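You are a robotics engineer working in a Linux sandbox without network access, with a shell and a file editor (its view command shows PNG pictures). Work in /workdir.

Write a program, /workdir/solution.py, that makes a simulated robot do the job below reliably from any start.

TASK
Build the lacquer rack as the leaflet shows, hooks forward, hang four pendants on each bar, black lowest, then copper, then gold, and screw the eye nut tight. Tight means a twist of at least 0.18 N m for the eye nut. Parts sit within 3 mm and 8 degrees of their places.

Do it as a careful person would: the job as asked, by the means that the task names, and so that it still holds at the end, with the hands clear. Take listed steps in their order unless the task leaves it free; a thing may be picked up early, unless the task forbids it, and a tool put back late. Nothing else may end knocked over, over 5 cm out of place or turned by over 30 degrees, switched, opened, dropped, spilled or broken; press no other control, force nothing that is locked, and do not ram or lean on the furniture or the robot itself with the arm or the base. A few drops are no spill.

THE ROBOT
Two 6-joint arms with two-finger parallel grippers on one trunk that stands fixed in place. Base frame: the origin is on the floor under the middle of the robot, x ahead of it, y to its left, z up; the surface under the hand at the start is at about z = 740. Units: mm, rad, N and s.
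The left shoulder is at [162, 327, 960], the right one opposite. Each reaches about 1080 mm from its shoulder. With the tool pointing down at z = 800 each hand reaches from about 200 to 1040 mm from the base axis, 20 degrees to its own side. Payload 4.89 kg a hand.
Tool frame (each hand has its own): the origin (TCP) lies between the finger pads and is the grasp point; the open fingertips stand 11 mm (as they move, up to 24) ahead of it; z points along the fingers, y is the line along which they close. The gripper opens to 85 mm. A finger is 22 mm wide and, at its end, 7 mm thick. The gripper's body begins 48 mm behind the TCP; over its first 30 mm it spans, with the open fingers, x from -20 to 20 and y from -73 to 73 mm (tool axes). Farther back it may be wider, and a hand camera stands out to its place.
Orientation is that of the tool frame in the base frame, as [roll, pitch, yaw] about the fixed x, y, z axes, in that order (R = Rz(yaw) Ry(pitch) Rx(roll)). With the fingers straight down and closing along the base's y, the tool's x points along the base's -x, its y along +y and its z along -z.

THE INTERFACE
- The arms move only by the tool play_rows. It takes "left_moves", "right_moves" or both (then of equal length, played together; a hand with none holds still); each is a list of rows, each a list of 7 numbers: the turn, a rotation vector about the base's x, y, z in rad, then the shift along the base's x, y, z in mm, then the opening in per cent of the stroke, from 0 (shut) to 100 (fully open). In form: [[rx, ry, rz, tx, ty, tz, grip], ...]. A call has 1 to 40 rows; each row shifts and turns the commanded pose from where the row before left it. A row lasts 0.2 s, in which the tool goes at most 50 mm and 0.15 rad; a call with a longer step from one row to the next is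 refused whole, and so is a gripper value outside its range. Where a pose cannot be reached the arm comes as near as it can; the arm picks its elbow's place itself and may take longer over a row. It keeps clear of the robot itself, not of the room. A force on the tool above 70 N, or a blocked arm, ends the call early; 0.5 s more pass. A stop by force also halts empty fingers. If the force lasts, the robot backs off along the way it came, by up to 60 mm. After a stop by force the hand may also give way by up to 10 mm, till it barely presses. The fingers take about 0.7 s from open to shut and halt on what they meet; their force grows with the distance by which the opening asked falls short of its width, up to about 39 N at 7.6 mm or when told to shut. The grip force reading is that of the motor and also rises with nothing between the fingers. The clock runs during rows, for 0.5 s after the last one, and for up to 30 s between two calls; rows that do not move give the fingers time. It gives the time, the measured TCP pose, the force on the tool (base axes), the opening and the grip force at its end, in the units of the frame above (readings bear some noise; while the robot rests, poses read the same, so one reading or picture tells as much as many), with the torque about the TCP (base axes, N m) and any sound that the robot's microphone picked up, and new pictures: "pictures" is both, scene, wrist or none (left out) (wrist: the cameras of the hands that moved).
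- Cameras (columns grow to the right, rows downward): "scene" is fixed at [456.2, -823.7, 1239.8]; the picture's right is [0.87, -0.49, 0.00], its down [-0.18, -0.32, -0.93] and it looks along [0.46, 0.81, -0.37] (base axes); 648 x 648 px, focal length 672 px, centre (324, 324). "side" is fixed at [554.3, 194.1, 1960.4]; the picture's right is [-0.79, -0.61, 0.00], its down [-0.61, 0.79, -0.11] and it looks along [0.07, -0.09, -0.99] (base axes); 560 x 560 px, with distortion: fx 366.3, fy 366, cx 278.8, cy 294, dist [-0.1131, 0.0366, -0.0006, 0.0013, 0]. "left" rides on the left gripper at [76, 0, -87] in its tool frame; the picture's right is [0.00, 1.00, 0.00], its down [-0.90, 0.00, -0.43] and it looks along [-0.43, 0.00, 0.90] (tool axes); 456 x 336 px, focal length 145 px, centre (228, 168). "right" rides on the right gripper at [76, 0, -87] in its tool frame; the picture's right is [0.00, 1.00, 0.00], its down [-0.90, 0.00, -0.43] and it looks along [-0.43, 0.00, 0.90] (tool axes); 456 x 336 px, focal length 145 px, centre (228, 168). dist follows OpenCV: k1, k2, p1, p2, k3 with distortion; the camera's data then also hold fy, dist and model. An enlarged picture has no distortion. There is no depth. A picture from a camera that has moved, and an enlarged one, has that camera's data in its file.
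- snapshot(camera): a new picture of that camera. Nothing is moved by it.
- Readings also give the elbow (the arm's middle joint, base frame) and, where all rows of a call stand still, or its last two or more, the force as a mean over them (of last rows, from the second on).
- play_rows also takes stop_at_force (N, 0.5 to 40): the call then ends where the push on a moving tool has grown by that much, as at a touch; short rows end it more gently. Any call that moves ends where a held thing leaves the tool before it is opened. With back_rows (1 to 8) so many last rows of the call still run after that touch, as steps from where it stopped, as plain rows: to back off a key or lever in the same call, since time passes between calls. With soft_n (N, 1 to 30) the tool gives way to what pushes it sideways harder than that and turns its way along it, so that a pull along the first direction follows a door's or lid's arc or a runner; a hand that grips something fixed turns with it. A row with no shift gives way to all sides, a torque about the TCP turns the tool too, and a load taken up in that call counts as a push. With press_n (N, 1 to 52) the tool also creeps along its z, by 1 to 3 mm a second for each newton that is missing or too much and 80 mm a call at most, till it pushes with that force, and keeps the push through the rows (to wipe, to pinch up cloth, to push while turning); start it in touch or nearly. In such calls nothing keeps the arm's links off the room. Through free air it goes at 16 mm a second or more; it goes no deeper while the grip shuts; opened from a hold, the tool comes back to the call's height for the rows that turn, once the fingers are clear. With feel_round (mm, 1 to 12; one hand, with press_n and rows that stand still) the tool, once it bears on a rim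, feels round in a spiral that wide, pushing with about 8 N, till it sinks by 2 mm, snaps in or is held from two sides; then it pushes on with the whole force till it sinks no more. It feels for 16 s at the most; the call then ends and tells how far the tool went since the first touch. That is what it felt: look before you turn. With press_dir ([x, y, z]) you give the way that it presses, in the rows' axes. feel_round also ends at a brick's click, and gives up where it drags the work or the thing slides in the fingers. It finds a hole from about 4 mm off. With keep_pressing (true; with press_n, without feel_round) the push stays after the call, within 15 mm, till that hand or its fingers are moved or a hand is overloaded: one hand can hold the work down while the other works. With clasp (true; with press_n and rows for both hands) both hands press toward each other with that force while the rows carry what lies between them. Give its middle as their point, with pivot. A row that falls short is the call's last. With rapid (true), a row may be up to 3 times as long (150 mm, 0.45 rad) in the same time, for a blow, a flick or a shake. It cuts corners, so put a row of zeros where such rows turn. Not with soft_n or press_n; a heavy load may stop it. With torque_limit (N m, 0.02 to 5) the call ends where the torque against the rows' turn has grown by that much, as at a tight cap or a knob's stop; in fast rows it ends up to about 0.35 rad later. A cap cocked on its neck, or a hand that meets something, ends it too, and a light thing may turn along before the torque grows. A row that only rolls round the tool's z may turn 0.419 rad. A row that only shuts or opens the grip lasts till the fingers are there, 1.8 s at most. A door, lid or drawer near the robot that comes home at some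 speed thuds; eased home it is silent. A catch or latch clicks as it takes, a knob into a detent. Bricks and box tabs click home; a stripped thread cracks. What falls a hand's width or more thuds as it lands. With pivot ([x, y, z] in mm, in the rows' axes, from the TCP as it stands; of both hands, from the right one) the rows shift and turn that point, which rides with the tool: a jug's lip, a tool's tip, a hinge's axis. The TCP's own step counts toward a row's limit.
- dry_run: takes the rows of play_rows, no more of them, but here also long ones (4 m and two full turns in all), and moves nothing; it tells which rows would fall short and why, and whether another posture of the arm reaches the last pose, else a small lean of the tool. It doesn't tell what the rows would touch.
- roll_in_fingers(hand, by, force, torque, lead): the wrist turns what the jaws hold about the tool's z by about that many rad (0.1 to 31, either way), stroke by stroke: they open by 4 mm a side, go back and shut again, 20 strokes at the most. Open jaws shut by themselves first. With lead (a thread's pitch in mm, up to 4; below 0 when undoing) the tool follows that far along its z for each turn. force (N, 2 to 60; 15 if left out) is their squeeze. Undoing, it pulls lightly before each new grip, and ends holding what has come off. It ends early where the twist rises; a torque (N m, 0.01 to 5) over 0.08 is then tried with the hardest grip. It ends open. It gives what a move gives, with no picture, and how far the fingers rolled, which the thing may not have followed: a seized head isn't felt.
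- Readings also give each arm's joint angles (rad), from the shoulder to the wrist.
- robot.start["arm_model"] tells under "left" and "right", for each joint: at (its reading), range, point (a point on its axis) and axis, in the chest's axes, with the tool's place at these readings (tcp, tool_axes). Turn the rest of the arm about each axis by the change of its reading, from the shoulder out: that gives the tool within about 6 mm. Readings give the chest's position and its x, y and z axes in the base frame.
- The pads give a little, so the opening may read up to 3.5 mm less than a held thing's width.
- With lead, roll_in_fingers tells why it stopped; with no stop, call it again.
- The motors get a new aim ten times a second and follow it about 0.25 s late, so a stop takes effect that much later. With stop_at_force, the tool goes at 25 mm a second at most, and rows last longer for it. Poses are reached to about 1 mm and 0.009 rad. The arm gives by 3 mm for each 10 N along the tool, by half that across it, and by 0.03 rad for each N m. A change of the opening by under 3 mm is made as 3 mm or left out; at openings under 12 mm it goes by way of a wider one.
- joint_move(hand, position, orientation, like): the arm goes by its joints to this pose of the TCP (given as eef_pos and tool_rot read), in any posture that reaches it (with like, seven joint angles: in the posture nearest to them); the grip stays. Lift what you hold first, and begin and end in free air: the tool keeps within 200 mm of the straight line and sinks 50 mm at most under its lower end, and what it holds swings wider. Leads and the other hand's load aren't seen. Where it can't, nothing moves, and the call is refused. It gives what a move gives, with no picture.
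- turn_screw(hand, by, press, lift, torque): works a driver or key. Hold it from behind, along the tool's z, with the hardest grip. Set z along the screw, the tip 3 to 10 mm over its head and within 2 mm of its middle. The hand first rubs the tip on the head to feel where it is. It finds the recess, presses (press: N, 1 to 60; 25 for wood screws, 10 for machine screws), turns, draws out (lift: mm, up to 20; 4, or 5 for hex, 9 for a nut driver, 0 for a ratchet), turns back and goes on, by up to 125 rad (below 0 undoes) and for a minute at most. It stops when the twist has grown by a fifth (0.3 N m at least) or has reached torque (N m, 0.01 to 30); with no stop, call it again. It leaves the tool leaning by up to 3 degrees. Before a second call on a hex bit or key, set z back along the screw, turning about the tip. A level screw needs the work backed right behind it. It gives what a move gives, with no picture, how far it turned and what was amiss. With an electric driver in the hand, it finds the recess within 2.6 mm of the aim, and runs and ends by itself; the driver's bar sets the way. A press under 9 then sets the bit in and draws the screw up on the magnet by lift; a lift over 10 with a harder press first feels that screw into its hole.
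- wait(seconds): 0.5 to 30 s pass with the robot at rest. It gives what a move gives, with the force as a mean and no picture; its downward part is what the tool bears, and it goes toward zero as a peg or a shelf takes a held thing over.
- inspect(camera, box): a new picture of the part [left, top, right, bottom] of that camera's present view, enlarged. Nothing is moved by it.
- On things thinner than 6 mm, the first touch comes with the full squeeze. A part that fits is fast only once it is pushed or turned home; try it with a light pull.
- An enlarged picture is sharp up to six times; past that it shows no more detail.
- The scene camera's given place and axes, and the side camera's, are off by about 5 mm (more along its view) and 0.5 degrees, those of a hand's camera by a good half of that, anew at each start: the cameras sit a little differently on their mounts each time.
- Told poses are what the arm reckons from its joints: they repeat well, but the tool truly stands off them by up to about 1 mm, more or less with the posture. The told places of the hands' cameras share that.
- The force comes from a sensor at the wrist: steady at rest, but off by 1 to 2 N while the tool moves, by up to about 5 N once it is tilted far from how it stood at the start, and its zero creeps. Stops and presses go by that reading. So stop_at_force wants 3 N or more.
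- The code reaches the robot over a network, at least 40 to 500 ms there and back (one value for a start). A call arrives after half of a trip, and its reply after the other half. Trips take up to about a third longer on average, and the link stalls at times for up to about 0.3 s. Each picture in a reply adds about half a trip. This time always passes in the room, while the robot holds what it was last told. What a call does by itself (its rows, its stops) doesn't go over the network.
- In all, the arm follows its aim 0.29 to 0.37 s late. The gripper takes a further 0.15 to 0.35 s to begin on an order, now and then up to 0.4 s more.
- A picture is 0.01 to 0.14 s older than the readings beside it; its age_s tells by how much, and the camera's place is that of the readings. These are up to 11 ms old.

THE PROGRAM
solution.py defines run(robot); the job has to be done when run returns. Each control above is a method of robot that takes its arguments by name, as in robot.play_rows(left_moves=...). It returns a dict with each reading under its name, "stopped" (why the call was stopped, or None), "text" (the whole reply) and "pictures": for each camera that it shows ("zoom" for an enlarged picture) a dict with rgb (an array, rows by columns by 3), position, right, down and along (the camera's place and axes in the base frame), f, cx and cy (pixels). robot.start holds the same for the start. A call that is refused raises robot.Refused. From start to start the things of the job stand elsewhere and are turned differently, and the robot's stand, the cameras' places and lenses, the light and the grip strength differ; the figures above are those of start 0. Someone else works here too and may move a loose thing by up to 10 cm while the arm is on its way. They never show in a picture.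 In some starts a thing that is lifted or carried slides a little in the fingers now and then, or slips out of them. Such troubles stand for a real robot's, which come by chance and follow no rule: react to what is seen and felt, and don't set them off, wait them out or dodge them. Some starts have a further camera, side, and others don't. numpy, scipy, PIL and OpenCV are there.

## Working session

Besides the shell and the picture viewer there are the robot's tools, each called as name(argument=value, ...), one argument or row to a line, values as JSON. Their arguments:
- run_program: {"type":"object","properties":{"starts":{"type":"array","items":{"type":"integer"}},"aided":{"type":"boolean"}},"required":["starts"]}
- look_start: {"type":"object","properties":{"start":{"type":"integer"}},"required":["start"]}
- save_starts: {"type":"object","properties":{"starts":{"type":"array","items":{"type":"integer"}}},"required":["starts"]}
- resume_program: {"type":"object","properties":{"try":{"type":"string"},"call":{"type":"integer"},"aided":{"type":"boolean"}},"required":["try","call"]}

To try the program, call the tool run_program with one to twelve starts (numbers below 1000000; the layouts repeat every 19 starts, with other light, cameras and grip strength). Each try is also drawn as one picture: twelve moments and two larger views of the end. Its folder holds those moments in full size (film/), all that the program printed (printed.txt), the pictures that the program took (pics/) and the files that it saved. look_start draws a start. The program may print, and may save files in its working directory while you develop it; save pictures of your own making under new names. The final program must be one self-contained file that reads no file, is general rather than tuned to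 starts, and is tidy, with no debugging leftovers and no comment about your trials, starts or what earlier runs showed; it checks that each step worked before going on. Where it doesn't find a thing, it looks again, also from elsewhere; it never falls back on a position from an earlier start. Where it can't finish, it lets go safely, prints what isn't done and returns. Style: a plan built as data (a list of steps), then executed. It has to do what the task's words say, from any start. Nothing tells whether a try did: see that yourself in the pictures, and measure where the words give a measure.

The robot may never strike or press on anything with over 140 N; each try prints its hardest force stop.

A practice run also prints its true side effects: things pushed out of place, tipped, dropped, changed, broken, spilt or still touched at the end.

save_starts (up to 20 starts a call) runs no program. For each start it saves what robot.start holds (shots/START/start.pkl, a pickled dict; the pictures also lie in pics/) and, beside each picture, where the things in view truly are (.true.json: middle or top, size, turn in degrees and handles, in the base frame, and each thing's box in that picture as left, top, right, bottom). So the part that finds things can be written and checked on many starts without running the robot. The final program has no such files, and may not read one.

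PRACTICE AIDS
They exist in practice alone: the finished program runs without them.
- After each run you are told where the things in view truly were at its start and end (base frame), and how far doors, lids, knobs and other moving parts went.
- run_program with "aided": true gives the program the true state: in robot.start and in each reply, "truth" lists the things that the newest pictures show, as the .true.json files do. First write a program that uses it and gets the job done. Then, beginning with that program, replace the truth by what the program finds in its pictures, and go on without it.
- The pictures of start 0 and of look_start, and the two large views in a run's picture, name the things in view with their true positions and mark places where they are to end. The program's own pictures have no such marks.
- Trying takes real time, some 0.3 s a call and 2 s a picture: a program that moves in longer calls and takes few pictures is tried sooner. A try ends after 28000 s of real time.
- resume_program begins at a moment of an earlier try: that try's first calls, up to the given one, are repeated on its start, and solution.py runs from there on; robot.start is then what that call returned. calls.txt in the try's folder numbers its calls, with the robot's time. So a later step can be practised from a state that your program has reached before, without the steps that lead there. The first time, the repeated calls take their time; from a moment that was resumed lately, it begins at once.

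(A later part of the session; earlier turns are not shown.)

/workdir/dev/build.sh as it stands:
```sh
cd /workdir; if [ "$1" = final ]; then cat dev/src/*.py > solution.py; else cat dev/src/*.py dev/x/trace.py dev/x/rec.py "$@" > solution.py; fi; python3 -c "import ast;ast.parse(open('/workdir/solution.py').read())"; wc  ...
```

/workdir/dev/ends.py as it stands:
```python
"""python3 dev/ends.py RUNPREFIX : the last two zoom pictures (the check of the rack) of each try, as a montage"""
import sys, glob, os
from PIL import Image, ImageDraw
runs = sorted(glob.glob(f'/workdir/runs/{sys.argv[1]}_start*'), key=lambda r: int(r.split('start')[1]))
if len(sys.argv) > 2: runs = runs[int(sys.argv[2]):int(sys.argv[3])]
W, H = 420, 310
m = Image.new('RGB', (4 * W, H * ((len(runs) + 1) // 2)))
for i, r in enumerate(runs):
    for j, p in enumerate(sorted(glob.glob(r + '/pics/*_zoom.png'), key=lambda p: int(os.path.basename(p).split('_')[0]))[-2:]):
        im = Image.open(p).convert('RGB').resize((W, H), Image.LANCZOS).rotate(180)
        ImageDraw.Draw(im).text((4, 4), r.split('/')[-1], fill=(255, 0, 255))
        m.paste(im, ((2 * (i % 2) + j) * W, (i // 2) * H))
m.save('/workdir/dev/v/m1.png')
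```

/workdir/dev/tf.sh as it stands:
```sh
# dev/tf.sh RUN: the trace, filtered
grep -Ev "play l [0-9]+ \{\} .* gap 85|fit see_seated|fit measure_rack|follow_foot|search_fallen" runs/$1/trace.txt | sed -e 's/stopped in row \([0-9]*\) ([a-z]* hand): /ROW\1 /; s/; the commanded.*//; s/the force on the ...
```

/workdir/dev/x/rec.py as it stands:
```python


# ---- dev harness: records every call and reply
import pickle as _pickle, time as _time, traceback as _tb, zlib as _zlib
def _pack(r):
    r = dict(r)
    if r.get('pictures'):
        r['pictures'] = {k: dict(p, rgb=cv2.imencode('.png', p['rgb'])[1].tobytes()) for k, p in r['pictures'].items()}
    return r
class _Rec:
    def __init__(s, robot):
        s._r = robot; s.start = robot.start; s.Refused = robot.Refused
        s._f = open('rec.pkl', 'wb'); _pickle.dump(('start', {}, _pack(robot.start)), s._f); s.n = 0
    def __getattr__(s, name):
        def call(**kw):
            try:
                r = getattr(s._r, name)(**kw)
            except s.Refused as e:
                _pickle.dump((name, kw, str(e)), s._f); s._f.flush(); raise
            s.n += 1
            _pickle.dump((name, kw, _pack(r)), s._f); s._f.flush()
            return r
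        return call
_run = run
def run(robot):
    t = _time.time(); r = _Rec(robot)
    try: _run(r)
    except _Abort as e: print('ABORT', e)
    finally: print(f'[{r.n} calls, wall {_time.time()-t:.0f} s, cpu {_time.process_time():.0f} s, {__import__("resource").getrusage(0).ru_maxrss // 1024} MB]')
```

View /workdir/dev/v/m2.png

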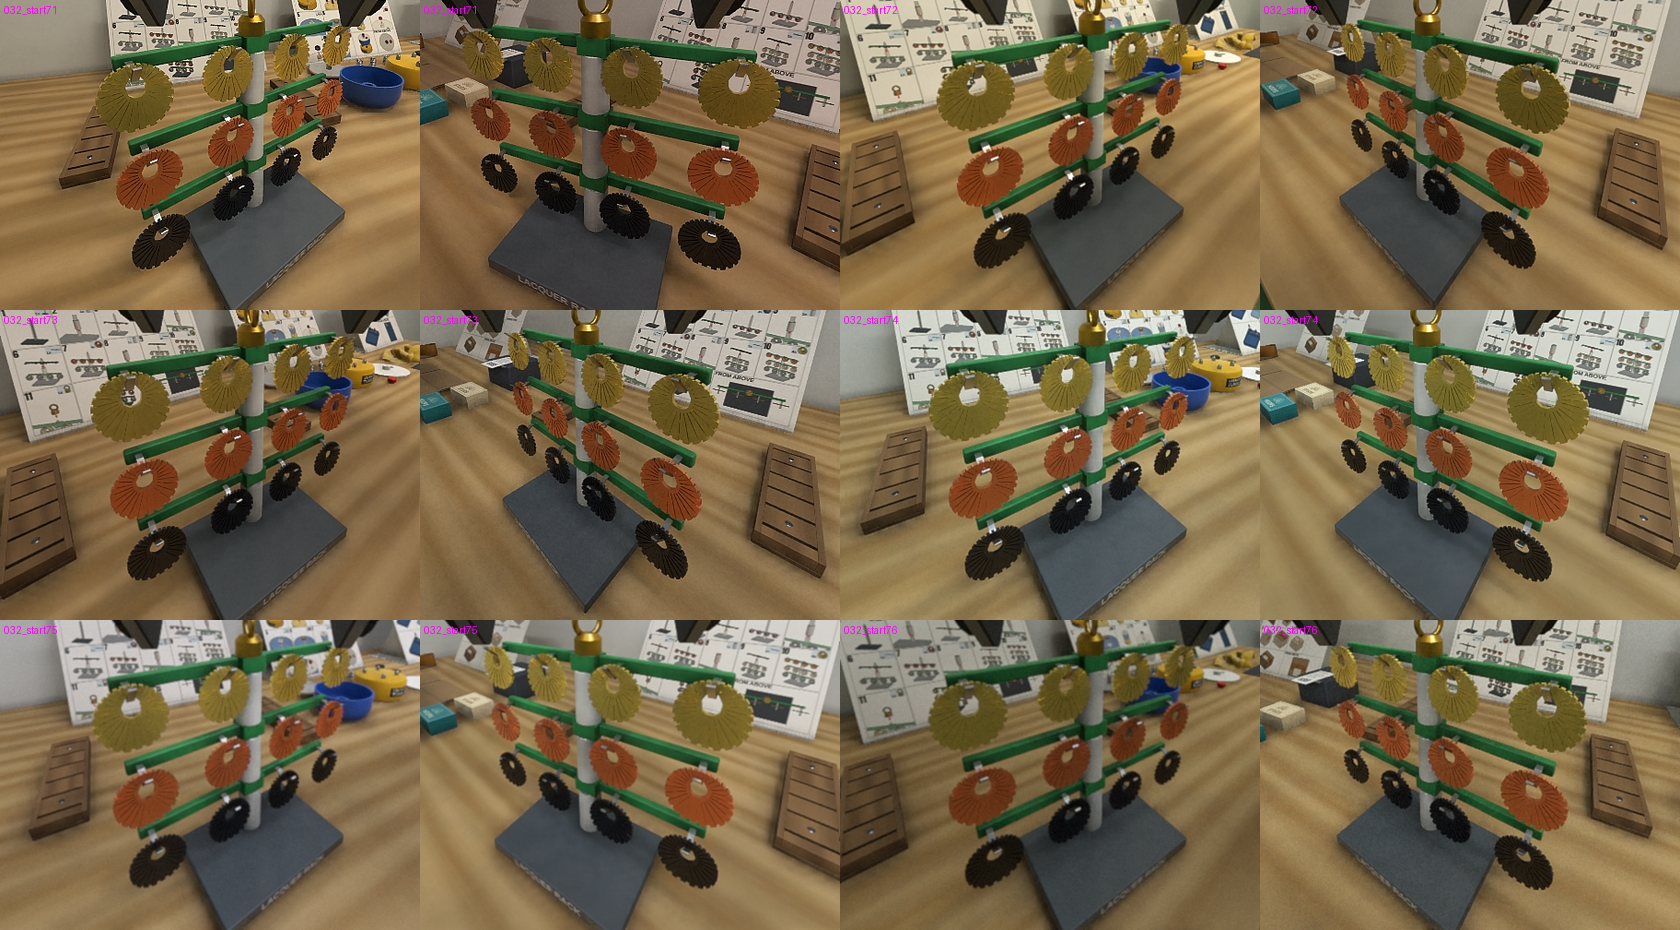

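View /workdir/dev/v/m1.png

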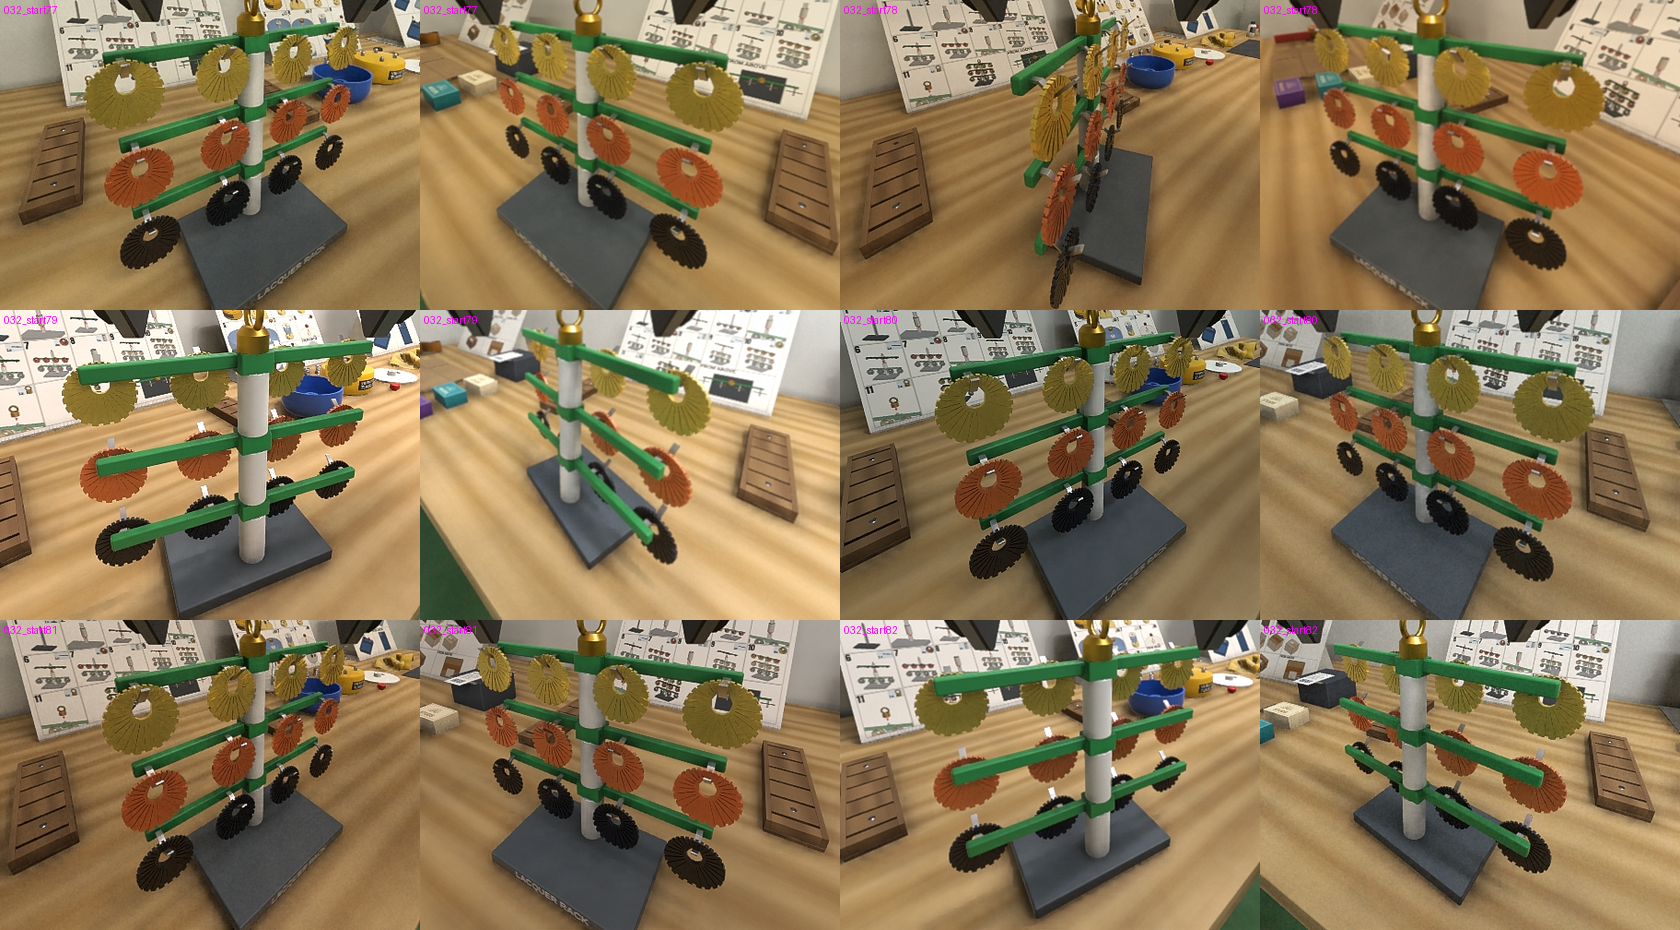

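```bash
cd /workdir && bash dev/tf.sh 032_start82 | grep -n "PICK foot" -A12 | cut -c1-190 | head -70; echo; for r in runs/032_*; do echo $r $(grep -h "PICK foot" $r/trace.txt | cut -c1-100 | sed 's/PICK foot//'); done
```

```text
9:[35 67s] PICK foot (764,155,740) left w8 lean40>66 s20 -> (533,79,740) up (0.00,0.00,1.00)
10-[37 73s]   fit see_resting foot m0.93 e0.80 n201 d (0.2,2.7,0.0) (0.0,0.0,-0.0) at (764.4,157.6,740.0) -23.8
11-[38 77s] p l 8 {'stop_': 10} (760.2,149.1,821.9) F (0.1,1.9,0.1) gap 35.6 
12-[39 79s] p l 1 {} (760.6,148.9,822.1) F (2.2,1.5,1.0) gap 7.9 
13-[40 84s] TROUBLE ROW21 the held thing left the tool
14-[41 85s] p l 1 {} (638.8,108.6,833.7) F (0.4,1.6,0.6) gap 0.0 
15-[42 86s] p l 1 {} (638.8,108.6,833.7) F (0.3,1.7,0.7) gap 36.1 
16-[66 122s] review []
17:[66 122s] PICK foot (671,143,740) left w8 lean40>72 s21 -> (532,79,740) up (-0.00,0.00,1.00)
18-[68 131s]   fit see_resting foot m0.91 e0.86 n200 d (0.2,2.8,0.0) (-0.0,-0.0,0.2) at (671.5,146.1,740.0) -17.5
19-[69 135s] p l 8 {'stop_': 10} (668.8,137.2,821.1) F (-0.2,2.4,-0.1) gap 36.3 
20-[70 137s] p l 1 {} (668.8,137.2,821.1) F (0.0,2.6,-0.1) gap 7.9 
21-[71 142s] TROUBLE ROW21 the held thing left the tool
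22-[72 143s] p l 1 {} (551.9,81.0,833.8) F (0.4,1.8,0.6) gap 0.0 
23-[73 144s] p l 1 {} (551.9,81.0,833.8) F (0.1,1.8,0.8) gap 36.1 
24-[75 151s] p l 2 {} (480.1,385.0,1075.5) F (-0.2,0.3,-0.3) gap 84.7 
25-[78 154s] p l 7 {} (489.9,134.5,1074.7) F (0.0,-0.4,-0.5) gap 84.7 
26-[81 158s] p l 14 {} (660.0,164.6,1074.6) F (-1.2,-0.7,1.2) gap 84.7 
27-[84 162s] p l 14 {} (709.5,134.7,1074.9) F (-0.8,0.1,0.7) gap 84.7 
28-[87 165s] p l 8 {} (699.8,405.0,1074.7) F (-0.6,-0.5,0.6) gap 84.7 
29-[90 170s] p l 21 {} (860.1,404.6,1104.6) F (1.0,0.9,0.2) gap 84.7 
--
41:[107 207s] PICK foot (580,120,740) left w8 lean40>77 s22 -> (511,79,740) up (0.00,0.00,1.00)
42-[109 211s]   fit see_resting foot m0.85 e0.84 n200 d (0.2,2.2,0.0) (-0.0,-0.0,0.1) at (580.3,122.3,740.0) -12.5
43-[110 216s] p l 8 {'stop_': 10} (579.3,113.1,821.0) F (0.1,1.8,0.1) gap 35.6 
44-[111 217s] p l 1 {} (578.9,113.2,820.9) F (-0.1,1.8,0.1) gap 7.9 
45-[113 222s] p l 2 {'stop_': 20} (512.2,70.9,828.7) F (1.4,7.0,15.1) gap 7.9 
46-[114 224s] p l 1 {} (512.2,70.9,828.7) F (-0.3,2.3,0.7) gap 36.1 
47-[122 238s] PICK bar (987,79,740) left w5 lean35>-0 s7 -> (800,90,740) up (0.00,0.00,1.00)
48-[125 246s]   fit see_resting bar m0.86 e0.42 n242 d (3.0,-0.2,0.0) (0.0,0.0,0.3) at (989.7,78.8,740.0) -179.8
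49-[126 250s] p l 8 {'stop_': 10} (957.0,116.7,770.1) F (0.5,1.2,0.8) gap 20.9 
50-[127 252s] p l 1 {} (957.0,116.6,770.1) F (0.2,1.2,1.1) gap 4.8 
51-[129 256s] p l 2 {'stop_': 10} (790.1,139.4,770.1) F (-0.3,1.4,4.8) gap 4.8 
52-[131 259s] p l 1 {} (790.1,139.4,768.8) F (0.2,0.3,1.9) gap 20.9 
53-[133 260s]   fit see_resting bar m0.88 e0.47 n242 d (-1.2,-0.1,0.0) (0.0,0.0,-0.4) at (798.8,89.9,740.0) 149.6

runs/032_start71 [35 66s] (860,43,740) left w8 lean40>-74 s20 -> (619,-20,740) up (0.00,0.00,1.00)
runs/032_start72 [35 60s] (746,-82,740) right w8 lean40>88 s20 -> (521,-70,740) up (0.00,0.00,1.00)
runs/032_start73 [71 156s] (733,-16,740) right w8 lean40>85 s20 -> (500,-19,740) up (0.00,0.00,1.00)
runs/032_start74 [35 77s] (808,74,740) left w8 lean40>-86 s20 -> (570,80,740) up (0.00,0.00,1.00)
runs/032_start75 [50 135s] (758,79,740) left w8 lean40>-84 s20 -> (521,30,740) up (0.00,0.00,1.00)
runs/032_start76 [57 112s] (879,-4,740) right w8 lean40>84 s19 -> (621,-19,740) up (0.00,0.00,1.00)
runs/032_start77 [35 72s] (827,-77,740) right w8 lean40>93 s19 -> (569,-120,740) up (0.00,0.00,1.00)
runs/032_start78 [52 98s] (705,-126,740) right w8 lean40>-60 s20 -> (496,-120,740) up (0.00,0.00,1.00)
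runs/032_start79 [35 75s] (743,-70,740) right w8 lean40>74 s20 -> (531,-120,740) up (0.00,0.00,1.00)
runs/032_start80 [35 62s] (809,24,740) left w8 lean40>-95 s19 -> (570,30,740) up (0.00,0.00,1.00)
runs/032_start81 [35 72s] (781,29,740) left w8 lean40>-90 s19 -> (520,29,740) up (0.00,0.00,1.00)
runs/032_start82 [35 67s] (764,155,740) left w8 lean40>66 s20 -> (533,79,740) up (0.00,0.00,1.00) [66 122s] (671,143,740) left w8 lean40>72 s21 -> (532,79,740) up (-0.00,0.00,1.00) [107 207s] (580,120,740) left w8 lean40>77 s22 -> (511,79,740) up (0.00,0.00,1.00)
```

```bash
cd /workdir && bash dev/build.sh final && cp -r dev/src dev/src_ctx13a && md5sum solution.py && grep -n "open(\|pickle\|truth\|import " solution.py; awk 'length>120' solution.py | wc -l; python3 -m pyflakes solution.py 2>&1 | head
```

```text
2223 solution.py
5c5e1d48ab662083d6844dba21e80704  solution.py
2:import collections
3:import contextlib
4:import functools
5:import heapq
6:import itertools
7:import math
8:from dataclasses import dataclass, field, replace
10:import cv2
11:import numpy as np
12:from scipy import ndimage
13:from scipy.spatial import ConvexHull, cKDTree
14:from scipy.spatial.transform import Rotation
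15:from scipy.stats import qmc
0
python3.13: No module named pyflakes
```

run_program(
  starts=[83,84,85,86,88,90,91,92,93,94,95,96],
)

```text
start 83: the program ran to its end; ended at 1322 s after 411 calls; force stops 0; side effects: none; picture: runs/033_start83/film.png
truly, at the start (base frame, mm): rack foot middle [660.0, -83.0, 859.0], turned -89.0 degrees; spacer sleeve middle [563.0, 48.0, 767.0], turned -118.0 degrees; hook bar middle [491.0, -136.0, 748.0], turned 91.0 degrees; black fan pendant middle [555.0, 135.0, 770.0], turned -90.0 degrees; black fan pendant middle [591.0, -275.0, 770.0], turned -90.0 degrees; black fan pendant middle [663.0, 135.0, 770.0], turned -90.0 degrees; black fan pendant middle [699.0, -275.0, 770.0], turned -90.0 degrees; spacer sleeve middle [649.0, 63.0, 767.0], turned 55.0 degrees; hook bar middle [761.0, -70.0, 748.0], turned -90.0 degrees; copper fan pendant middle [555.0, -275.0, 770.0], turned -90.0 degrees; copper fan pendant middle [627.0, 135.0, 770.0], turned -90.0 degrees; copper fan pendant middle [663.0, -275.0, 770.0], turned -90.0 degrees; copper fan pendant middle [735.0, 135.0, 770.0], turned -90.0 degrees; spacer sleeve middle [673.0, -211.0, 767.0], turned -41.0 degrees; hook bar middle [824.0, -70.0, 748.0], turned -90.0 degrees; gold fan pendant middle [591.0, 135.0, 770.0], turned -90.0 degrees
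truly, at the end (base frame, mm): rack foot middle [476.0, -68.0, 859.0], turned -89.0 degrees; spacer sleeve middle [501.0, -68.0, 923.0], turned -87.0 degrees; hook bar middle [490.0, -68.0, 958.0], turned -89.0 degrees; black fan pendant middle [481.0, -30.0, 800.0], turned -88.0 degrees; black fan pendant middle [483.0, -105.0, 800.0], turned -88.0 degrees; black fan pendant middle [478.0, 44.0, 800.0], turned -88.0 degrees; black fan pendant middle [485.0, -180.0, 800.0], turned -88.0 degrees; spacer sleeve middle [501.0, -68.0, 783.0], turned -48.0 degrees; hook bar middle [490.0, -68.0, 818.0], turned -88.0 degrees; copper fan pendant middle [483.0, -105.0, 870.0], turned -88.0 degrees; copper fan pendant middle [481.0, -30.0, 870.0], turned -88.0 degrees; copper fan pendant middle [485.0, -180.0, 870.0], turned -88.0 degrees; copper fan pendant middle [479.0, 45.0, 870.0], turned -88.0 degrees; spacer sleeve middle [501.0, -67.0, 853.0], turned -25.0 degrees; hook bar middle [490.0, -68.0, 888.0], turned -88.0 degrees; gold fan pendant middle [481.0, -30.0, 939.0], turned -89.0 degrees
lay the far parts within reach: the fingers met something before the nut
The rack is built.

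start 84: the program ran to its end; ended at 1056 s after 386 calls; force stops 0; side effects: none; picture: runs/033_start84/film.png
truly, at the start (base frame, mm): rack foot middle [622.0, -49.0, 859.0], turned -73.0 degrees; spacer sleeve middle [819.0, 199.0, 767.0], turned -90.0 degrees; hook bar middle [417.0, 0.0, 748.0], turned -87.0 degrees; black fan pendant middle [555.0, 185.0, 770.0], turned -90.0 degrees; black fan pendant middle [591.0, -225.0, 770.0], turned -90.0 degrees; black fan pendant middle [663.0, 185.0, 770.0], turned -90.0 degrees; black fan pendant middle [699.0, -225.0, 770.0], turned -90.0 degrees; spacer sleeve middle [676.0, 90.0, 767.0], turned -113.0 degrees; hook bar middle [783.0, -4.0, 748.0], turned -93.0 degrees; copper fan pendant middle [555.0, -225.0, 770.0], turned -90.0 degrees; copper fan pendant middle [627.0, 185.0, 770.0], turned -90.0 degrees; copper fan pendant middle [663.0, -225.0, 770.0], turned -90.0 degrees; copper fan pendant middle [735.0, 185.0, 770.0], turned -90.0 degrees; spacer sleeve middle [808.0, -268.0, 767.0], turned -150.0 degrees; hook bar middle [709.0, 311.0, 748.0], turned -163.0 degrees; gold fan pendant middle [591.0, 185.0, 770.0], turned -90.0 degrees
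truly, at the end (base frame, mm): rack foot middle [479.0, -31.0, 859.0], turned -72.0 degrees; spacer sleeve middle [503.0, -23.0, 923.0], turned -71.0 degrees; hook bar middle [492.0, -27.0, 818.0], turned -72.0 degrees; black fan pendant middle [473.0, 7.0, 800.0], turned -72.0 degrees; black fan pendant middle [497.0, -65.0, 800.0], turned -72.0 degrees; black fan pendant middle [520.0, -136.0, 800.0], turned -72.0 degrees; black fan pendant middle [449.0, 78.0, 800.0], turned -72.0 degrees; spacer sleeve middle [503.0, -23.0, 783.0], turned 175.0 degrees; hook bar middle [492.0, -26.0, 888.0], turned -72.0 degrees; copper fan pendant middle [496.0, -64.0, 870.0], turned -72.0 degrees; copper fan pendant middle [473.0, 7.0, 870.0], turned -72.0 degrees; copper fan pendant middle [520.0, -135.0, 869.0], turned -72.0 degrees; copper fan pendant middle [450.0, 78.0, 870.0], turned -72.0 degrees; spacer sleeve middle [503.0, -22.0, 853.0], turned 138.0 degrees; hook bar middle [492.0, -26.0, 958.0], turned -72.0 degrees; gold fan pendant middle [473.0, 7.0, 940.0], turned -72.0 degrees
black pendant 3: stopped in row 5 (left hand): the held thing left the tool; the commanded pose is now the measured one
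The rack is built.

start 85: the program ran to its end; ended at 1433 s after 502 calls; force stops 0; side effects: none; picture: runs/033_start85/film.png
truly, at the start (base frame, mm): rack foot middle [724.0, -50.0, 859.0], turned 161.0 degrees; spacer sleeve middle [843.0, 206.0, 767.0], turned 28.0 degrees; hook bar middle [508.0, -57.0, 748.0], turned -104.0 degrees; black fan pendant middle [655.0, 135.0, 770.0], turned -90.0 degrees; black fan pendant middle [691.0, -275.0, 770.0], turned -90.0 degrees; black fan pendant middle [763.0, 135.0, 770.0], turned -90.0 degrees; black fan pendant middle [799.0, -275.0, 770.0], turned -90.0 degrees; spacer sleeve middle [624.0, 209.0, 767.0], turned 173.0 degrees; hook bar middle [861.0, -70.0, 748.0], turned -90.0 degrees; copper fan pendant middle [655.0, -275.0, 770.0], turned -90.0 degrees; copper fan pendant middle [727.0, 135.0, 770.0], turned -90.0 degrees; copper fan pendant middle [763.0, -275.0, 770.0], turned -90.0 degrees; copper fan pendant middle [835.0, 135.0, 770.0], turned -90.0 degrees; spacer sleeve middle [952.0, -326.0, 767.0], turned 153.0 degrees; hook bar middle [924.0, -70.0, 748.0], turned -90.0 degrees; gold fan pendant middle [691.0, 135.0, 770.0], turned -90.0 degrees
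truly, at the end (base frame, mm): rack foot middle [487.0, -47.0, 859.0], turned 161.0 degrees; spacer sleeve middle [478.0, -71.0, 853.0], turned -66.0 degrees; hook bar middle [483.0, -60.0, 818.0], turned 160.0 degrees; black fan pendant middle [521.0, -66.0, 800.0], turned 160.0 degrees; black fan pendant middle [450.0, -40.0, 800.0], turned 160.0 degrees; black fan pendant middle [379.0, -14.0, 800.0], turned 160.0 degrees; black fan pendant middle [591.0, -92.0, 800.0], turned 160.0 degrees; spacer sleeve middle [479.0, -70.0, 783.0], turned 154.0 degrees; hook bar middle [483.0, -60.0, 958.0], turned 161.0 degrees; copper fan pendant middle [520.0, -66.0, 870.0], turned 160.0 degrees; copper fan pendant middle [449.0, -40.0, 870.0], turned 160.0 degrees; copper fan pendant middle [592.0, -92.0, 870.0], turned 160.0 degrees; copper fan pendant middle [379.0, -14.0, 870.0], turned 160.0 degrees; spacer sleeve middle [479.0, -71.0, 923.0], turned 134.0 degrees; hook bar middle [483.0, -60.0, 888.0], turned 160.0 degrees; gold fan pendant middle [521.0, -66.0, 939.0], turned 161.0 degrees
black pendant 2: stopped in row 5 (left hand): the held thing left the tool; the commanded pose is now the measured one
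black pendant 4: stopped in row 33 (left hand): the held thing left the tool; the commanded pose is now the measured one
eye nut: stopped in row 6 (right hand): the held thing left the tool; the commanded pose is now the measured one
The rack is built.

start 86: the program ran to its end; ended at 863 s after 315 calls; force stops 0; side effects: none; picture: runs/033_start86/film.png
truly, at the start (base frame, mm): rack foot middle [805.0, -120.0, 859.0], turned -90.0 degrees; spacer sleeve middle [713.0, 174.0, 767.0], turned -174.0 degrees; hook bar middle [560.0, -125.0, 748.0], turned -52.0 degrees; black fan pendant middle [705.0, 85.0, 770.0], turned -90.0 degrees; black fan pendant middle [741.0, -325.0, 770.0], turned -90.0 degrees; black fan pendant middle [813.0, 85.0, 770.0], turned -90.0 degrees; black fan pendant middle [849.0, -325.0, 770.0], turned -90.0 degrees; spacer sleeve middle [703.0, 3.0, 767.0], turned -19.0 degrees; hook bar middle [911.0, -120.0, 748.0], turned -90.0 degrees; copper fan pendant middle [705.0, -325.0, 770.0], turned -90.0 degrees; copper fan pendant middle [777.0, 85.0, 770.0], turned -90.0 degrees; copper fan pendant middle [813.0, -325.0, 770.0], turned -90.0 degrees; copper fan pendant middle [885.0, 85.0, 770.0], turned -90.0 degrees; spacer sleeve middle [828.0, -234.0, 767.0], turned -164.0 degrees; hook bar middle [974.0, -120.0, 748.0], turned -90.0 degrees; gold fan pendant middle [741.0, 85.0, 770.0], turned -90.0 degrees
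truly, at the end (base frame, mm): rack foot middle [548.0, -124.0, 859.0], turned -90.0 degrees; spacer sleeve middle [574.0, -123.0, 923.0], turned 97.0 degrees; hook bar middle [562.0, -124.0, 818.0], turned -90.0 degrees; black fan pendant middle [554.0, -86.0, 800.0], turned -90.0 degrees; black fan pendant middle [554.0, -161.0, 800.0], turned -90.0 degrees; black fan pendant middle [554.0, -11.0, 800.0], turned -90.0 degrees; black fan pendant middle [554.0, -236.0, 800.0], turned -90.0 degrees; spacer sleeve middle [574.0, -124.0, 783.0], turned -108.0 degrees; hook bar middle [562.0, -124.0, 888.0], turned -90.0 degrees; copper fan pendant middle [554.0, -160.0, 870.0], turned -90.0 degrees; copper fan pendant middle [555.0, -85.0, 870.0], turned -90.0 degrees; copper fan pendant middle [554.0, -236.0, 869.0], turned -90.0 degrees; copper fan pendant middle [555.0, -11.0, 870.0], turned -90.0 degrees; spacer sleeve middle [574.0, -124.0, 853.0], turned 106.0 degrees; hook bar middle [562.0, -124.0, 958.0], turned -90.0 degrees; gold fan pendant middle [555.0, -85.0, 940.0], turned -90.0 degrees
The rack is built.

start 88: the program ran to its end; ended at 1611 s after 599 calls; force stops 0; side effects: none; picture: runs/033_start88/film.png
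truly, at the start (base frame, mm): rack foot middle [724.0, 60.0, 859.0], turned 75.0 degrees; spacer sleeve middle [979.0, 285.0, 767.0], turned 135.0 degrees; hook bar middle [551.0, 4.0, 748.0], turned 84.0 degrees; black fan pendant middle [655.0, 235.0, 770.0], turned -90.0 degrees; black fan pendant middle [691.0, -175.0, 770.0], turned -90.0 degrees; black fan pendant middle [763.0, 235.0, 770.0], turned -90.0 degrees; black fan pendant middle [799.0, -175.0, 770.0], turned -90.0 degrees; spacer sleeve middle [911.0, 205.0, 767.0], turned 69.0 degrees; hook bar middle [849.0, 3.0, 748.0], turned -86.0 degrees; copper fan pendant middle [655.0, -175.0, 770.0], turned -90.0 degrees; copper fan pendant middle [727.0, 235.0, 770.0], turned -90.0 degrees; copper fan pendant middle [763.0, -175.0, 770.0], turned -90.0 degrees; copper fan pendant middle [835.0, 235.0, 770.0], turned -90.0 degrees; spacer sleeve middle [713.0, -234.0, 767.0], turned -177.0 degrees; hook bar middle [922.0, 31.0, 748.0], turned -90.0 degrees; gold fan pendant middle [691.0, 235.0, 770.0], turned -90.0 degrees
truly, at the end (base frame, mm): rack foot middle [513.0, 36.0, 859.0], turned 72.0 degrees; spacer sleeve middle [489.0, 43.0, 923.0], turned 162.0 degrees; hook bar middle [500.0, 40.0, 888.0], turned 71.0 degrees; black fan pendant middle [518.0, 74.0, 800.0], turned 73.0 degrees; black fan pendant middle [496.0, 2.0, 800.0], turned 73.0 degrees; black fan pendant middle [541.0, 145.0, 800.0], turned -107.0 degrees; black fan pendant middle [473.0, -70.0, 800.0], turned 73.0 degrees; spacer sleeve middle [489.0, 43.0, 783.0], turned 111.0 degrees; hook bar middle [500.0, 40.0, 818.0], turned 73.0 degrees; copper fan pendant middle [495.0, 1.0, 870.0], turned 71.0 degrees; copper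 fan pendant middle [471.0, -70.0, 870.0], turned -109.0 degrees; copper fan pendant middle [519.0, 74.0, 870.0], turned 71.0 degrees; copper fan pendant middle [543.0, 144.0, 870.0], turned -109.0 degrees; spacer sleeve middle [489.0, 43.0, 853.0], turned -3.0 degrees; hook bar middle [500.0, 40.0, 958.0], turned 72.0 degrees; gold fan pendant middle [519.0, 73.0, 939.0], turned -108.0 degrees
lay the far parts within reach: stopped in row 7 (left hand): the held thing left the tool; the commanded pose is now the measured one
copper pendant 4: stopped in row 5 (left hand): the held thing left the tool; the commanded pose is now the measured one
gold pendant 3: the gold pendant isn't seen in its place
gold pendant 3: stopped in row 17 (right hand): the held thing left the tool; the commanded pose is now the measured one
The rack is built.

start 90: the program ran to its end; ended at 1359 s after 465 calls; force stops 0; side effects: none; picture: runs/033_start90/film.png
truly, at the start (base frame, mm): rack foot middle [835.0, 36.0, 859.0], turned -74.0 degrees; spacer sleeve middle [947.0, 365.0, 767.0], turned -69.0 degrees; hook bar middle [701.0, 13.0, 748.0], turned -98.0 degrees; black fan pendant middle [755.0, 185.0, 770.0], turned -90.0 degrees; black fan pendant middle [791.0, -225.0, 770.0], turned -90.0 degrees; black fan pendant middle [863.0, 185.0, 770.0], turned -90.0 degrees; black fan pendant middle [899.0, -225.0, 770.0], turned -90.0 degrees; spacer sleeve middle [848.0, 253.0, 767.0], turned -75.0 degrees; hook bar middle [954.0, -35.0, 748.0], turned -89.0 degrees; copper fan pendant middle [755.0, -225.0, 770.0], turned -90.0 degrees; copper fan pendant middle [827.0, 185.0, 770.0], turned -90.0 degrees; copper fan pendant middle [863.0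, -225.0, 770.0], turned -90.0 degrees; copper fan pendant middle [935.0, 185.0, 770.0], turned -90.0 degrees; spacer sleeve middle [794.0, -130.0, 767.0], turned 76.0 degrees; hook bar middle [1024.0, -20.0, 748.0], turned -90.0 degrees; gold fan pendant middle [791.0, 185.0, 770.0], turned -90.0 degrees
truly, at the end (base frame, mm): rack foot middle [599.0, -29.0, 859.0], turned -73.0 degrees; spacer sleeve middle [623.0, -22.0, 923.0], turned 142.0 degrees; hook bar middle [612.0, -25.0, 958.0], turned -73.0 degrees; black fan pendant middle [594.0, 8.0, 800.0], turned -74.0 degrees; black fan pendant middle [615.0, -64.0, 800.0], turned -74.0 degrees; black fan pendant middle [573.0, 80.0, 800.0], turned -74.0 degrees; black fan pendant middle [636.0, -136.0, 800.0], turned -74.0 degrees; spacer sleeve middle [623.0, -22.0, 853.0], turned 152.0 degrees; hook bar middle [612.0, -25.0, 818.0], turned -74.0 degrees; copper fan pendant middle [615.0, -64.0, 870.0], turned -73.0 degrees; copper fan pendant middle [594.0, 8.0, 870.0], turned -73.0 degrees; copper fan pendant middle [637.0, -136.0, 870.0], turned -73.0 degrees; copper fan pendant middle [572.0, 79.0, 869.0], turned -73.0 degrees; spacer sleeve middle [623.0, -22.0, 783.0], turned -178.0 degrees; hook bar middle [612.0, -25.0, 888.0], turned -73.0 degrees; gold fan pendant middle [594.0, 8.0, 939.0], turned -73.0 degrees
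eye nut: stopped in row 17 (right hand): the held thing left the tool; the commanded pose is now the measured one
eye nut: stopped in row 6 (right hand): the held thing left the tool; the commanded pose is now the measured one
The rack is built.

start 91: the program ran to its end; ended at 1332 s after 502 calls; force stops 0; side effects: none; picture: runs/033_start91/film.png
truly, at the start (base frame, mm): rack foot middle [721.0, -82.0, 859.0], turned -92.0 degrees; spacer sleeve middle [733.0, 36.0, 767.0], turned -18.0 degrees; hook bar middle [526.0, -107.0, 748.0], turned -129.0 degrees; black fan pendant middle [655.0, 135.0, 770.0], turned -90.0 degrees; black fan pendant middle [691.0, -275.0, 770.0], turned -90.0 degrees; black fan pendant middle [763.0, 135.0, 770.0], turned -90.0 degrees; black fan pendant middle [799.0, -275.0, 770.0], turned -90.0 degrees; spacer sleeve middle [813.0, 221.0, 767.0], turned 101.0 degrees; hook bar middle [828.0, -34.0, 748.0], turned -89.0 degrees; copper fan pendant middle [655.0, -275.0, 770.0], turned -90.0 degrees; copper fan pendant middle [727.0, 135.0, 770.0], turned -90.0 degrees; copper fan pendant middle [763.0, -275.0, 770.0], turned -90.0 degrees; copper fan pendant middle [835.0, 135.0, 770.0], turned -90.0 degrees; spacer sleeve middle [915.0, -223.0, 767.0], turned 175.0 degrees; hook bar middle [891.0, -16.0, 748.0], turned -90.0 degrees; gold fan pendant middle [691.0, 135.0, 770.0], turned -90.0 degrees
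truly, at the end (base frame, mm): rack foot middle [500.0, -71.0, 859.0], turned -92.0 degrees; spacer sleeve middle [525.0, -72.0, 783.0], turned -108.0 degrees; hook bar middle [513.0, -72.0, 888.0], turned -92.0 degrees; black fan pendant middle [507.0, -34.0, 800.0], turned -93.0 degrees; black fan pendant middle [504.0, -109.0, 800.0], turned -93.0 degrees; black fan pendant middle [500.0, -183.0, 800.0], turned -93.0 degrees; black fan pendant middle [511.0, 41.0, 800.0], turned -93.0 degrees; spacer sleeve middle [525.0, -73.0, 853.0], turned 13.0 degrees; hook bar middle [513.0, -72.0, 818.0], turned -93.0 degrees; copper fan pendant middle [501.0, -184.0, 869.0], turned -92.0 degrees; copper fan pendant middle [507.0, -34.0, 870.0], turned -92.0 degrees; copper fan pendant middle [504.0, -109.0, 870.0], turned -92.0 degrees; copper fan pendant middle [510.0, 41.0, 870.0], turned -92.0 degrees; spacer sleeve middle [525.0, -72.0, 923.0], turned -80.0 degrees; hook bar middle [513.0, -72.0, 958.0], turned -93.0 degrees; gold fan pendant middle [507.0, -34.0, 940.0], turned -93.0 degrees
black pendant 3: stopped in row 4 (left hand): the held thing left the tool; the commanded pose is now the measured one
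copper pendant 2: stopped in row 4 (right hand): the held thing left the tool; the commanded pose is now the measured one
gold pendant 2: stopped in row 5 (right hand): the held thing left the tool; the commanded pose is now the measured one
The rack is built.

start 92: the program ran to its end; ended at 1007 s after 349 calls; force stops 0; side effects: none; picture: runs/033_start92/film.png
truly, at the start (base frame, mm): rack foot middle [708.0, -14.0, 859.0], turned -95.0 degrees; spacer sleeve middle [612.0, 93.0, 767.0], turned 48.0 degrees; hook bar middle [497.0, -55.0, 748.0], turned 149.0 degrees; black fan pendant middle [605.0, 185.0, 770.0], turned -90.0 degrees; black fan pendant middle [641.0, -225.0, 770.0], turned -90.0 degrees; black fan pendant middle [713.0, 185.0, 770.0], turned -90.0 degrees; black fan pendant middle [749.0, -225.0, 770.0], turned -90.0 degrees; spacer sleeve middle [739.0, 303.0, 767.0], turned 142.0 degrees; hook bar middle [811.0, -20.0, 748.0], turned -90.0 degrees; copper fan pendant middle [605.0, -225.0, 770.0], turned -90.0 degrees; copper fan pendant middle [677.0, 185.0, 770.0], turned -90.0 degrees; copper fan pendant middle [713.0, -225.0, 770.0], turned -90.0 degrees; copper fan pendant middle [785.0, 185.0, 770.0], turned -90.0 degrees; spacer sleeve middle [694.0, -164.0, 767.0], turned -28.0 degrees; hook bar middle [874.0, -20.0, 748.0], turned -90.0 degrees; gold fan pendant middle [641.0, 185.0, 770.0], turned -90.0 degrees
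truly, at the end (base frame, mm): rack foot middle [477.0, -20.0, 859.0], turned -95.0 degrees; spacer sleeve middle [501.0, -22.0, 783.0], turned -47.0 degrees; hook bar middle [490.0, -21.0, 958.0], turned -95.0 degrees; black fan pendant middle [486.0, 17.0, 800.0], turned -96.0 degrees; black fan pendant middle [479.0, -58.0, 800.0], turned -96.0 degrees; black fan pendant middle [493.0, 92.0, 800.0], turned -96.0 degrees; black fan pendant middle [472.0, -133.0, 800.0], turned -96.0 degrees; spacer sleeve middle [501.0, -22.0, 923.0], turned -132.0 degrees; hook bar middle [490.0, -21.0, 888.0], turned -95.0 degrees; copper fan pendant middle [479.0, -59.0, 870.0], turned -95.0 degrees; copper fan pendant middle [486.0, 18.0, 870.0], turned -95.0 degrees; copper fan pendant middle [473.0, -133.0, 870.0], turned -95.0 degrees; copper fan pendant middle [492.0, 91.0, 869.0], turned -95.0 degrees; spacer sleeve middle [502.0, -22.0, 853.0], turned 161.0 degrees; hook bar middle [490.0, -21.0, 818.0], turned -96.0 degrees; gold fan pendant middle [486.0, 17.0, 939.0], turned -95.0 degrees
The rack is built.

start 93: the program ran to its end; ended at 998 s after 333 calls; force stops 0; side effects: none; picture: runs/033_start93/film.png
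truly, at the start (base frame, mm): rack foot middle [782.0, 72.0, 859.0], turned -86.0 degrees; spacer sleeve middle [824.0, 214.0, 767.0], turned 116.0 degrees; hook bar middle [613.0, 110.0, 748.0], turned -102.0 degrees; black fan pendant middle [705.0, 285.0, 770.0], turned -90.0 degrees; black fan pendant middle [741.0, -125.0, 770.0], turned -90.0 degrees; black fan pendant middle [813.0, 285.0, 770.0], turned -90.0 degrees; black fan pendant middle [849.0, -125.0, 770.0], turned -90.0 degrees; spacer sleeve middle [655.0, 378.0, 767.0], turned 94.0 degrees; hook bar middle [897.0, 108.0, 748.0], turned -91.0 degrees; copper fan pendant middle [705.0, -125.0, 770.0], turned -90.0 degrees; copper fan pendant middle [777.0, 285.0, 770.0], turned -90.0 degrees; copper fan pendant middle [813.0, -125.0, 770.0], turned -90.0 degrees; copper fan pendant middle [885.0, 285.0, 770.0], turned -90.0 degrees; spacer sleeve middle [963.0, -151.0, 767.0], turned -120.0 degrees; hook bar middle [974.0, 80.0, 748.0], turned -90.0 degrees; gold fan pendant middle [741.0, 285.0, 770.0], turned -90.0 degrees
truly, at the end (base frame, mm): rack foot middle [548.0, 75.0, 859.0], turned -86.0 degrees; spacer sleeve middle [573.0, 77.0, 783.0], turned -45.0 degrees; hook bar middle [562.0, 76.0, 818.0], turned -86.0 degrees; black fan pendant middle [552.0, 113.0, 800.0], turned -86.0 degrees; black fan pendant middle [557.0, 38.0, 800.0], turned -86.0 degrees; black fan pendant middle [547.0, 188.0, 800.0], turned -86.0 degrees; black fan pendant middle [561.0, -37.0, 800.0], turned -86.0 degrees; spacer sleeve middle [573.0, 77.0, 853.0], turned -23.0 degrees; hook bar middle [562.0, 76.0, 958.0], turned -86.0 degrees; copper fan pendant middle [556.0, 38.0, 870.0], turned -86.0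 degrees; copper fan pendant middle [552.0, 112.0, 870.0], turned -86.0 degrees; copper fan pendant middle [561.0, -38.0, 870.0], turned -86.0 degrees; copper fan pendant middle [547.0, 187.0, 870.0], turned -86.0 degrees; spacer sleeve middle [573.0, 76.0, 923.0], turned -26.0 degrees; hook bar middle [562.0, 76.0, 888.0], turned -86.0 degrees; gold fan pendant middle [552.0, 112.0, 939.0], turned -86.0 degrees
The rack is built.

start 94: the program ran to its end; ended at 1115 s after 377 calls; force stops 0; side effects: none; picture: runs/033_start94/film.png
truly, at the start (base frame, mm): rack foot middle [733.0, 76.0, 859.0], turned -84.0 degrees; spacer sleeve middle [935.0, 361.0, 767.0], turned 13.0 degrees; hook bar middle [536.0, 45.0, 748.0], turned -105.0 degrees; black fan pendant middle [655.0, 235.0, 770.0], turned -90.0 degrees; black fan pendant middle [691.0, -175.0, 770.0], turned -90.0 degrees; black fan pendant middle [763.0, 235.0, 770.0], turned -90.0 degrees; black fan pendant middle [799.0, -175.0, 770.0], turned -90.0 degrees; spacer sleeve middle [857.0, -43.0, 767.0], turned -143.0 degrees; hook bar middle [728.0, 349.0, 748.0], turned -12.0 degrees; copper fan pendant middle [655.0, -175.0, 770.0], turned -90.0 degrees; copper fan pendant middle [727.0, 235.0, 770.0], turned -90.0 degrees; copper fan pendant middle [763.0, -175.0, 770.0], turned -90.0 degrees; copper fan pendant middle [835.0, 235.0, 770.0], turned -90.0 degrees; spacer sleeve middle [787.0, -82.0, 767.0], turned 132.0 degrees; hook bar middle [924.0, 30.0, 748.0], turned -90.0 degrees; gold fan pendant middle [691.0, 235.0, 770.0], turned -90.0 degrees
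truly, at the end (base frame, mm): rack foot middle [495.0, 24.0, 859.0], turned -84.0 degrees; spacer sleeve middle [519.0, 27.0, 923.0], turned -121.0 degrees; hook bar middle [508.0, 26.0, 888.0], turned -84.0 degrees; black fan pendant middle [497.0, 62.0, 800.0], turned -84.0 degrees; black fan pendant middle [505.0, -12.0, 800.0], turned -84.0 degrees; black fan pendant middle [489.0, 136.0, 800.0], turned -84.0 degrees; black fan pendant middle [512.0, -88.0, 800.0], turned -84.0 degrees; spacer sleeve middle [520.0, 28.0, 853.0], turned 136.0 degrees; hook bar middle [508.0, 26.0, 958.0], turned -84.0 degrees; copper fan pendant middle [504.0, -13.0, 870.0], turned -84.0 degrees; copper fan pendant middle [497.0, 62.0, 870.0], turned -84.0 degrees; copper fan pendant middle [512.0, -87.0, 870.0], turned -84.0 degrees; copper fan pendant middle [489.0, 137.0, 870.0], turned -84.0 degrees; spacer sleeve middle [520.0, 26.0, 783.0], turned -130.0 degrees; hook bar middle [508.0, 26.0, 818.0], turned -84.0 degrees; gold fan pendant middle [497.0, 63.0, 939.0], turned -84.0 degrees
bar 3: stopped in row 5 (left hand): the held thing left the tool; the commanded pose is now the measured one
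The rack is built.

start 95: the program ran to its end; ended at 1012 s after 373 calls; force stops 0; side effects: none; picture: runs/033_start95/film.png
truly, at the start (base frame, mm): rack foot middle [852.0, -2.0, 859.0], turned -95.0 degrees; spacer sleeve middle [750.0, 42.0, 767.0], turned -110.0 degrees; hook bar middle [634.0, 40.0, 748.0], turned -61.0 degrees; black fan pendant middle [755.0, 185.0, 770.0], turned -90.0 degrees; black fan pendant middle [791.0, -225.0, 770.0], turned -90.0 degrees; black fan pendant middle [863.0, 185.0, 770.0], turned -90.0 degrees; black fan pendant middle [899.0, -225.0, 770.0], turned -90.0 degrees; spacer sleeve middle [928.0, 324.0, 767.0], turned -149.0 degrees; hook bar middle [962.0, -11.0, 748.0], turned -90.0 degrees; copper fan pendant middle [755.0, -225.0, 770.0], turned -90.0 degrees; copper fan pendant middle [827.0, 185.0, 770.0], turned -90.0 degrees; copper fan pendant middle [863.0, -225.0, 770.0], turned -90.0 degrees; copper fan pendant middle [935.0, 185.0, 770.0], turned -90.0 degrees; spacer sleeve middle [645.0, -109.0, 767.0], turned -8.0 degrees; hook bar middle [1024.0, -20.0, 748.0], turned -90.0 degrees; gold fan pendant middle [791.0, 185.0, 770.0], turned -90.0 degrees
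truly, at the end (base frame, mm): rack foot middle [595.0, -18.0, 859.0], turned -96.0 degrees; spacer sleeve middle [620.0, -22.0, 853.0], turned 65.0 degrees; hook bar middle [609.0, -20.0, 888.0], turned -97.0 degrees; black fan pendant middle [605.0, 19.0, 800.0], turned -96.0 degrees; black fan pendant middle [597.0, -57.0, 800.0], turned -96.0 degrees; black fan pendant middle [614.0, 93.0, 800.0], turned -96.0 degrees; black fan pendant middle [589.0, -131.0, 800.0], turned -96.0 degrees; spacer sleeve middle [620.0, -21.0, 923.0], turned -80.0 degrees; hook bar middle [609.0, -20.0, 958.0], turned -96.0 degrees; copper fan pendant middle [597.0, -57.0, 870.0], turned -97.0 degrees; copper fan pendant middle [605.0, 18.0, 870.0], turned -97.0 degrees; copper fan pendant middle [588.0, -131.0, 870.0], turned -97.0 degrees; copper fan pendant middle [614.0, 93.0, 870.0], turned -97.0 degrees; spacer sleeve middle [620.0, -22.0, 783.0], turned 74.0 degrees; hook bar middle [609.0, -20.0, 818.0], turned -96.0 degrees; gold fan pendant middle [605.0, 18.0, 939.0], turned -96.0 degrees
The rack is built.

start 96: the program ran to its end; ended at 900 s after 329 calls; force stops 0; side effects: none; picture: runs/033_start96/film.png
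truly, at the start (base frame, mm): rack foot middle [802.0, -78.0, 859.0], turned -87.0 degrees; spacer sleeve middle [664.0, 66.0, 767.0], turned 180.0 degrees; hook bar middle [633.0, -156.0, 748.0], turned -99.0 degrees; black fan pendant middle [705.0, 85.0, 770.0], turned -90.0 degrees; black fan pendant middle [741.0, -325.0, 770.0], turned -90.0 degrees; black fan pendant middle [813.0, 85.0, 770.0], turned -90.0 degrees; black fan pendant middle [849.0, -325.0, 770.0], turned -90.0 degrees; spacer sleeve middle [685.0, 169.0, 767.0], turned 82.0 degrees; hook bar middle [903.0, -150.0, 748.0], turned -89.0 degrees; copper fan pendant middle [705.0, -325.0, 770.0], turned -90.0 degrees; copper fan pendant middle [777.0, 85.0, 770.0], turned -90.0 degrees; copper fan pendant middle [813.0, -325.0, 770.0], turned -90.0 degrees; copper fan pendant middle [885.0, 85.0, 770.0], turned -90.0 degrees; spacer sleeve middle [1002.0, -386.0, 767.0], turned -94.0 degrees; hook bar middle [974.0, -120.0, 748.0], turned -90.0 degrees; gold fan pendant middle [741.0, 85.0, 770.0], turned -90.0 degrees
truly, at the end (base frame, mm): rack foot middle [548.0, -124.0, 859.0], turned -88.0 degrees; spacer sleeve middle [573.0, -122.0, 853.0], turned 92.0 degrees; hook bar middle [562.0, -124.0, 888.0], turned -87.0 degrees; black fan pendant middle [552.0, -87.0, 800.0], turned -88.0 degrees; black fan pendant middle [555.0, -161.0, 800.0], turned -88.0 degrees; black fan pendant middle [549.0, -12.0, 800.0], turned -88.0 degrees; black fan pendant middle [559.0, -236.0, 800.0], turned -88.0 degrees; spacer sleeve middle [573.0, -123.0, 923.0], turned -6.0 degrees; hook bar middle [562.0, -123.0, 958.0], turned -88.0 degrees; copper fan pendant middle [556.0, -161.0, 870.0],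 turned -87.0 degrees; copper fan pendant middle [552.0, -86.0, 870.0], turned -87.0 degrees; copper fan pendant middle [559.0, -237.0, 870.0], turned -87.0 degrees; copper fan pendant middle [549.0, -12.0, 870.0], turned -87.0 degrees; spacer sleeve middle [573.0, -123.0, 783.0], turned -8.0 degrees; hook bar middle [562.0, -123.0, 818.0], turned -88.0 degrees; gold fan pendant middle [552.0, -87.0, 939.0], turned -88.0 degrees
The rack is built.
```

```bash
cd /workdir && md5sum solution.py runs/033_start83/solution.py && python3 dev/ends.py 033 0 6; cp dev/v/m1.png dev/v/m2.png; python3 dev/ends.py 033 6 12; for r in runs/033_*; do echo $r rolls $(grep -c roll_in $r/calls.txt) drops $(grep -c "left the tool" $r/printed.txt) last: $(tail -1 $r/printed.txt); done
```

```text
5c5e1d48ab662083d6844dba21e80704  solution.py
5c5e1d48ab662083d6844dba21e80704  runs/033_start83/solution.py
runs/033_start83 rolls 3 drops 0 last: The rack is built.
runs/033_start84 rolls 3 drops 1 last: The rack is built.
runs/033_start85 rolls 3 drops 3 last: The rack is built.
runs/033_start86 rolls 3 drops 0 last: The rack is built.
runs/033_start88 rolls 3 drops 3 last: The rack is built.
runs/033_start90 rolls 3 drops 2 last: The rack is built.
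runs/033_start91 rolls 3 drops 3 last: The rack is built.
runs/033_start92 rolls 3 drops 0 last: The rack is built.
runs/033_start93 rolls 3 drops 0 last: The rack is built.
runs/033_start94 rolls 3 drops 1 last: The rack is built.
runs/033_start95 rolls 3 drops 0 last: The rack is built.
runs/033_start96 rolls 3 drops 0 last: The rack is built.
```

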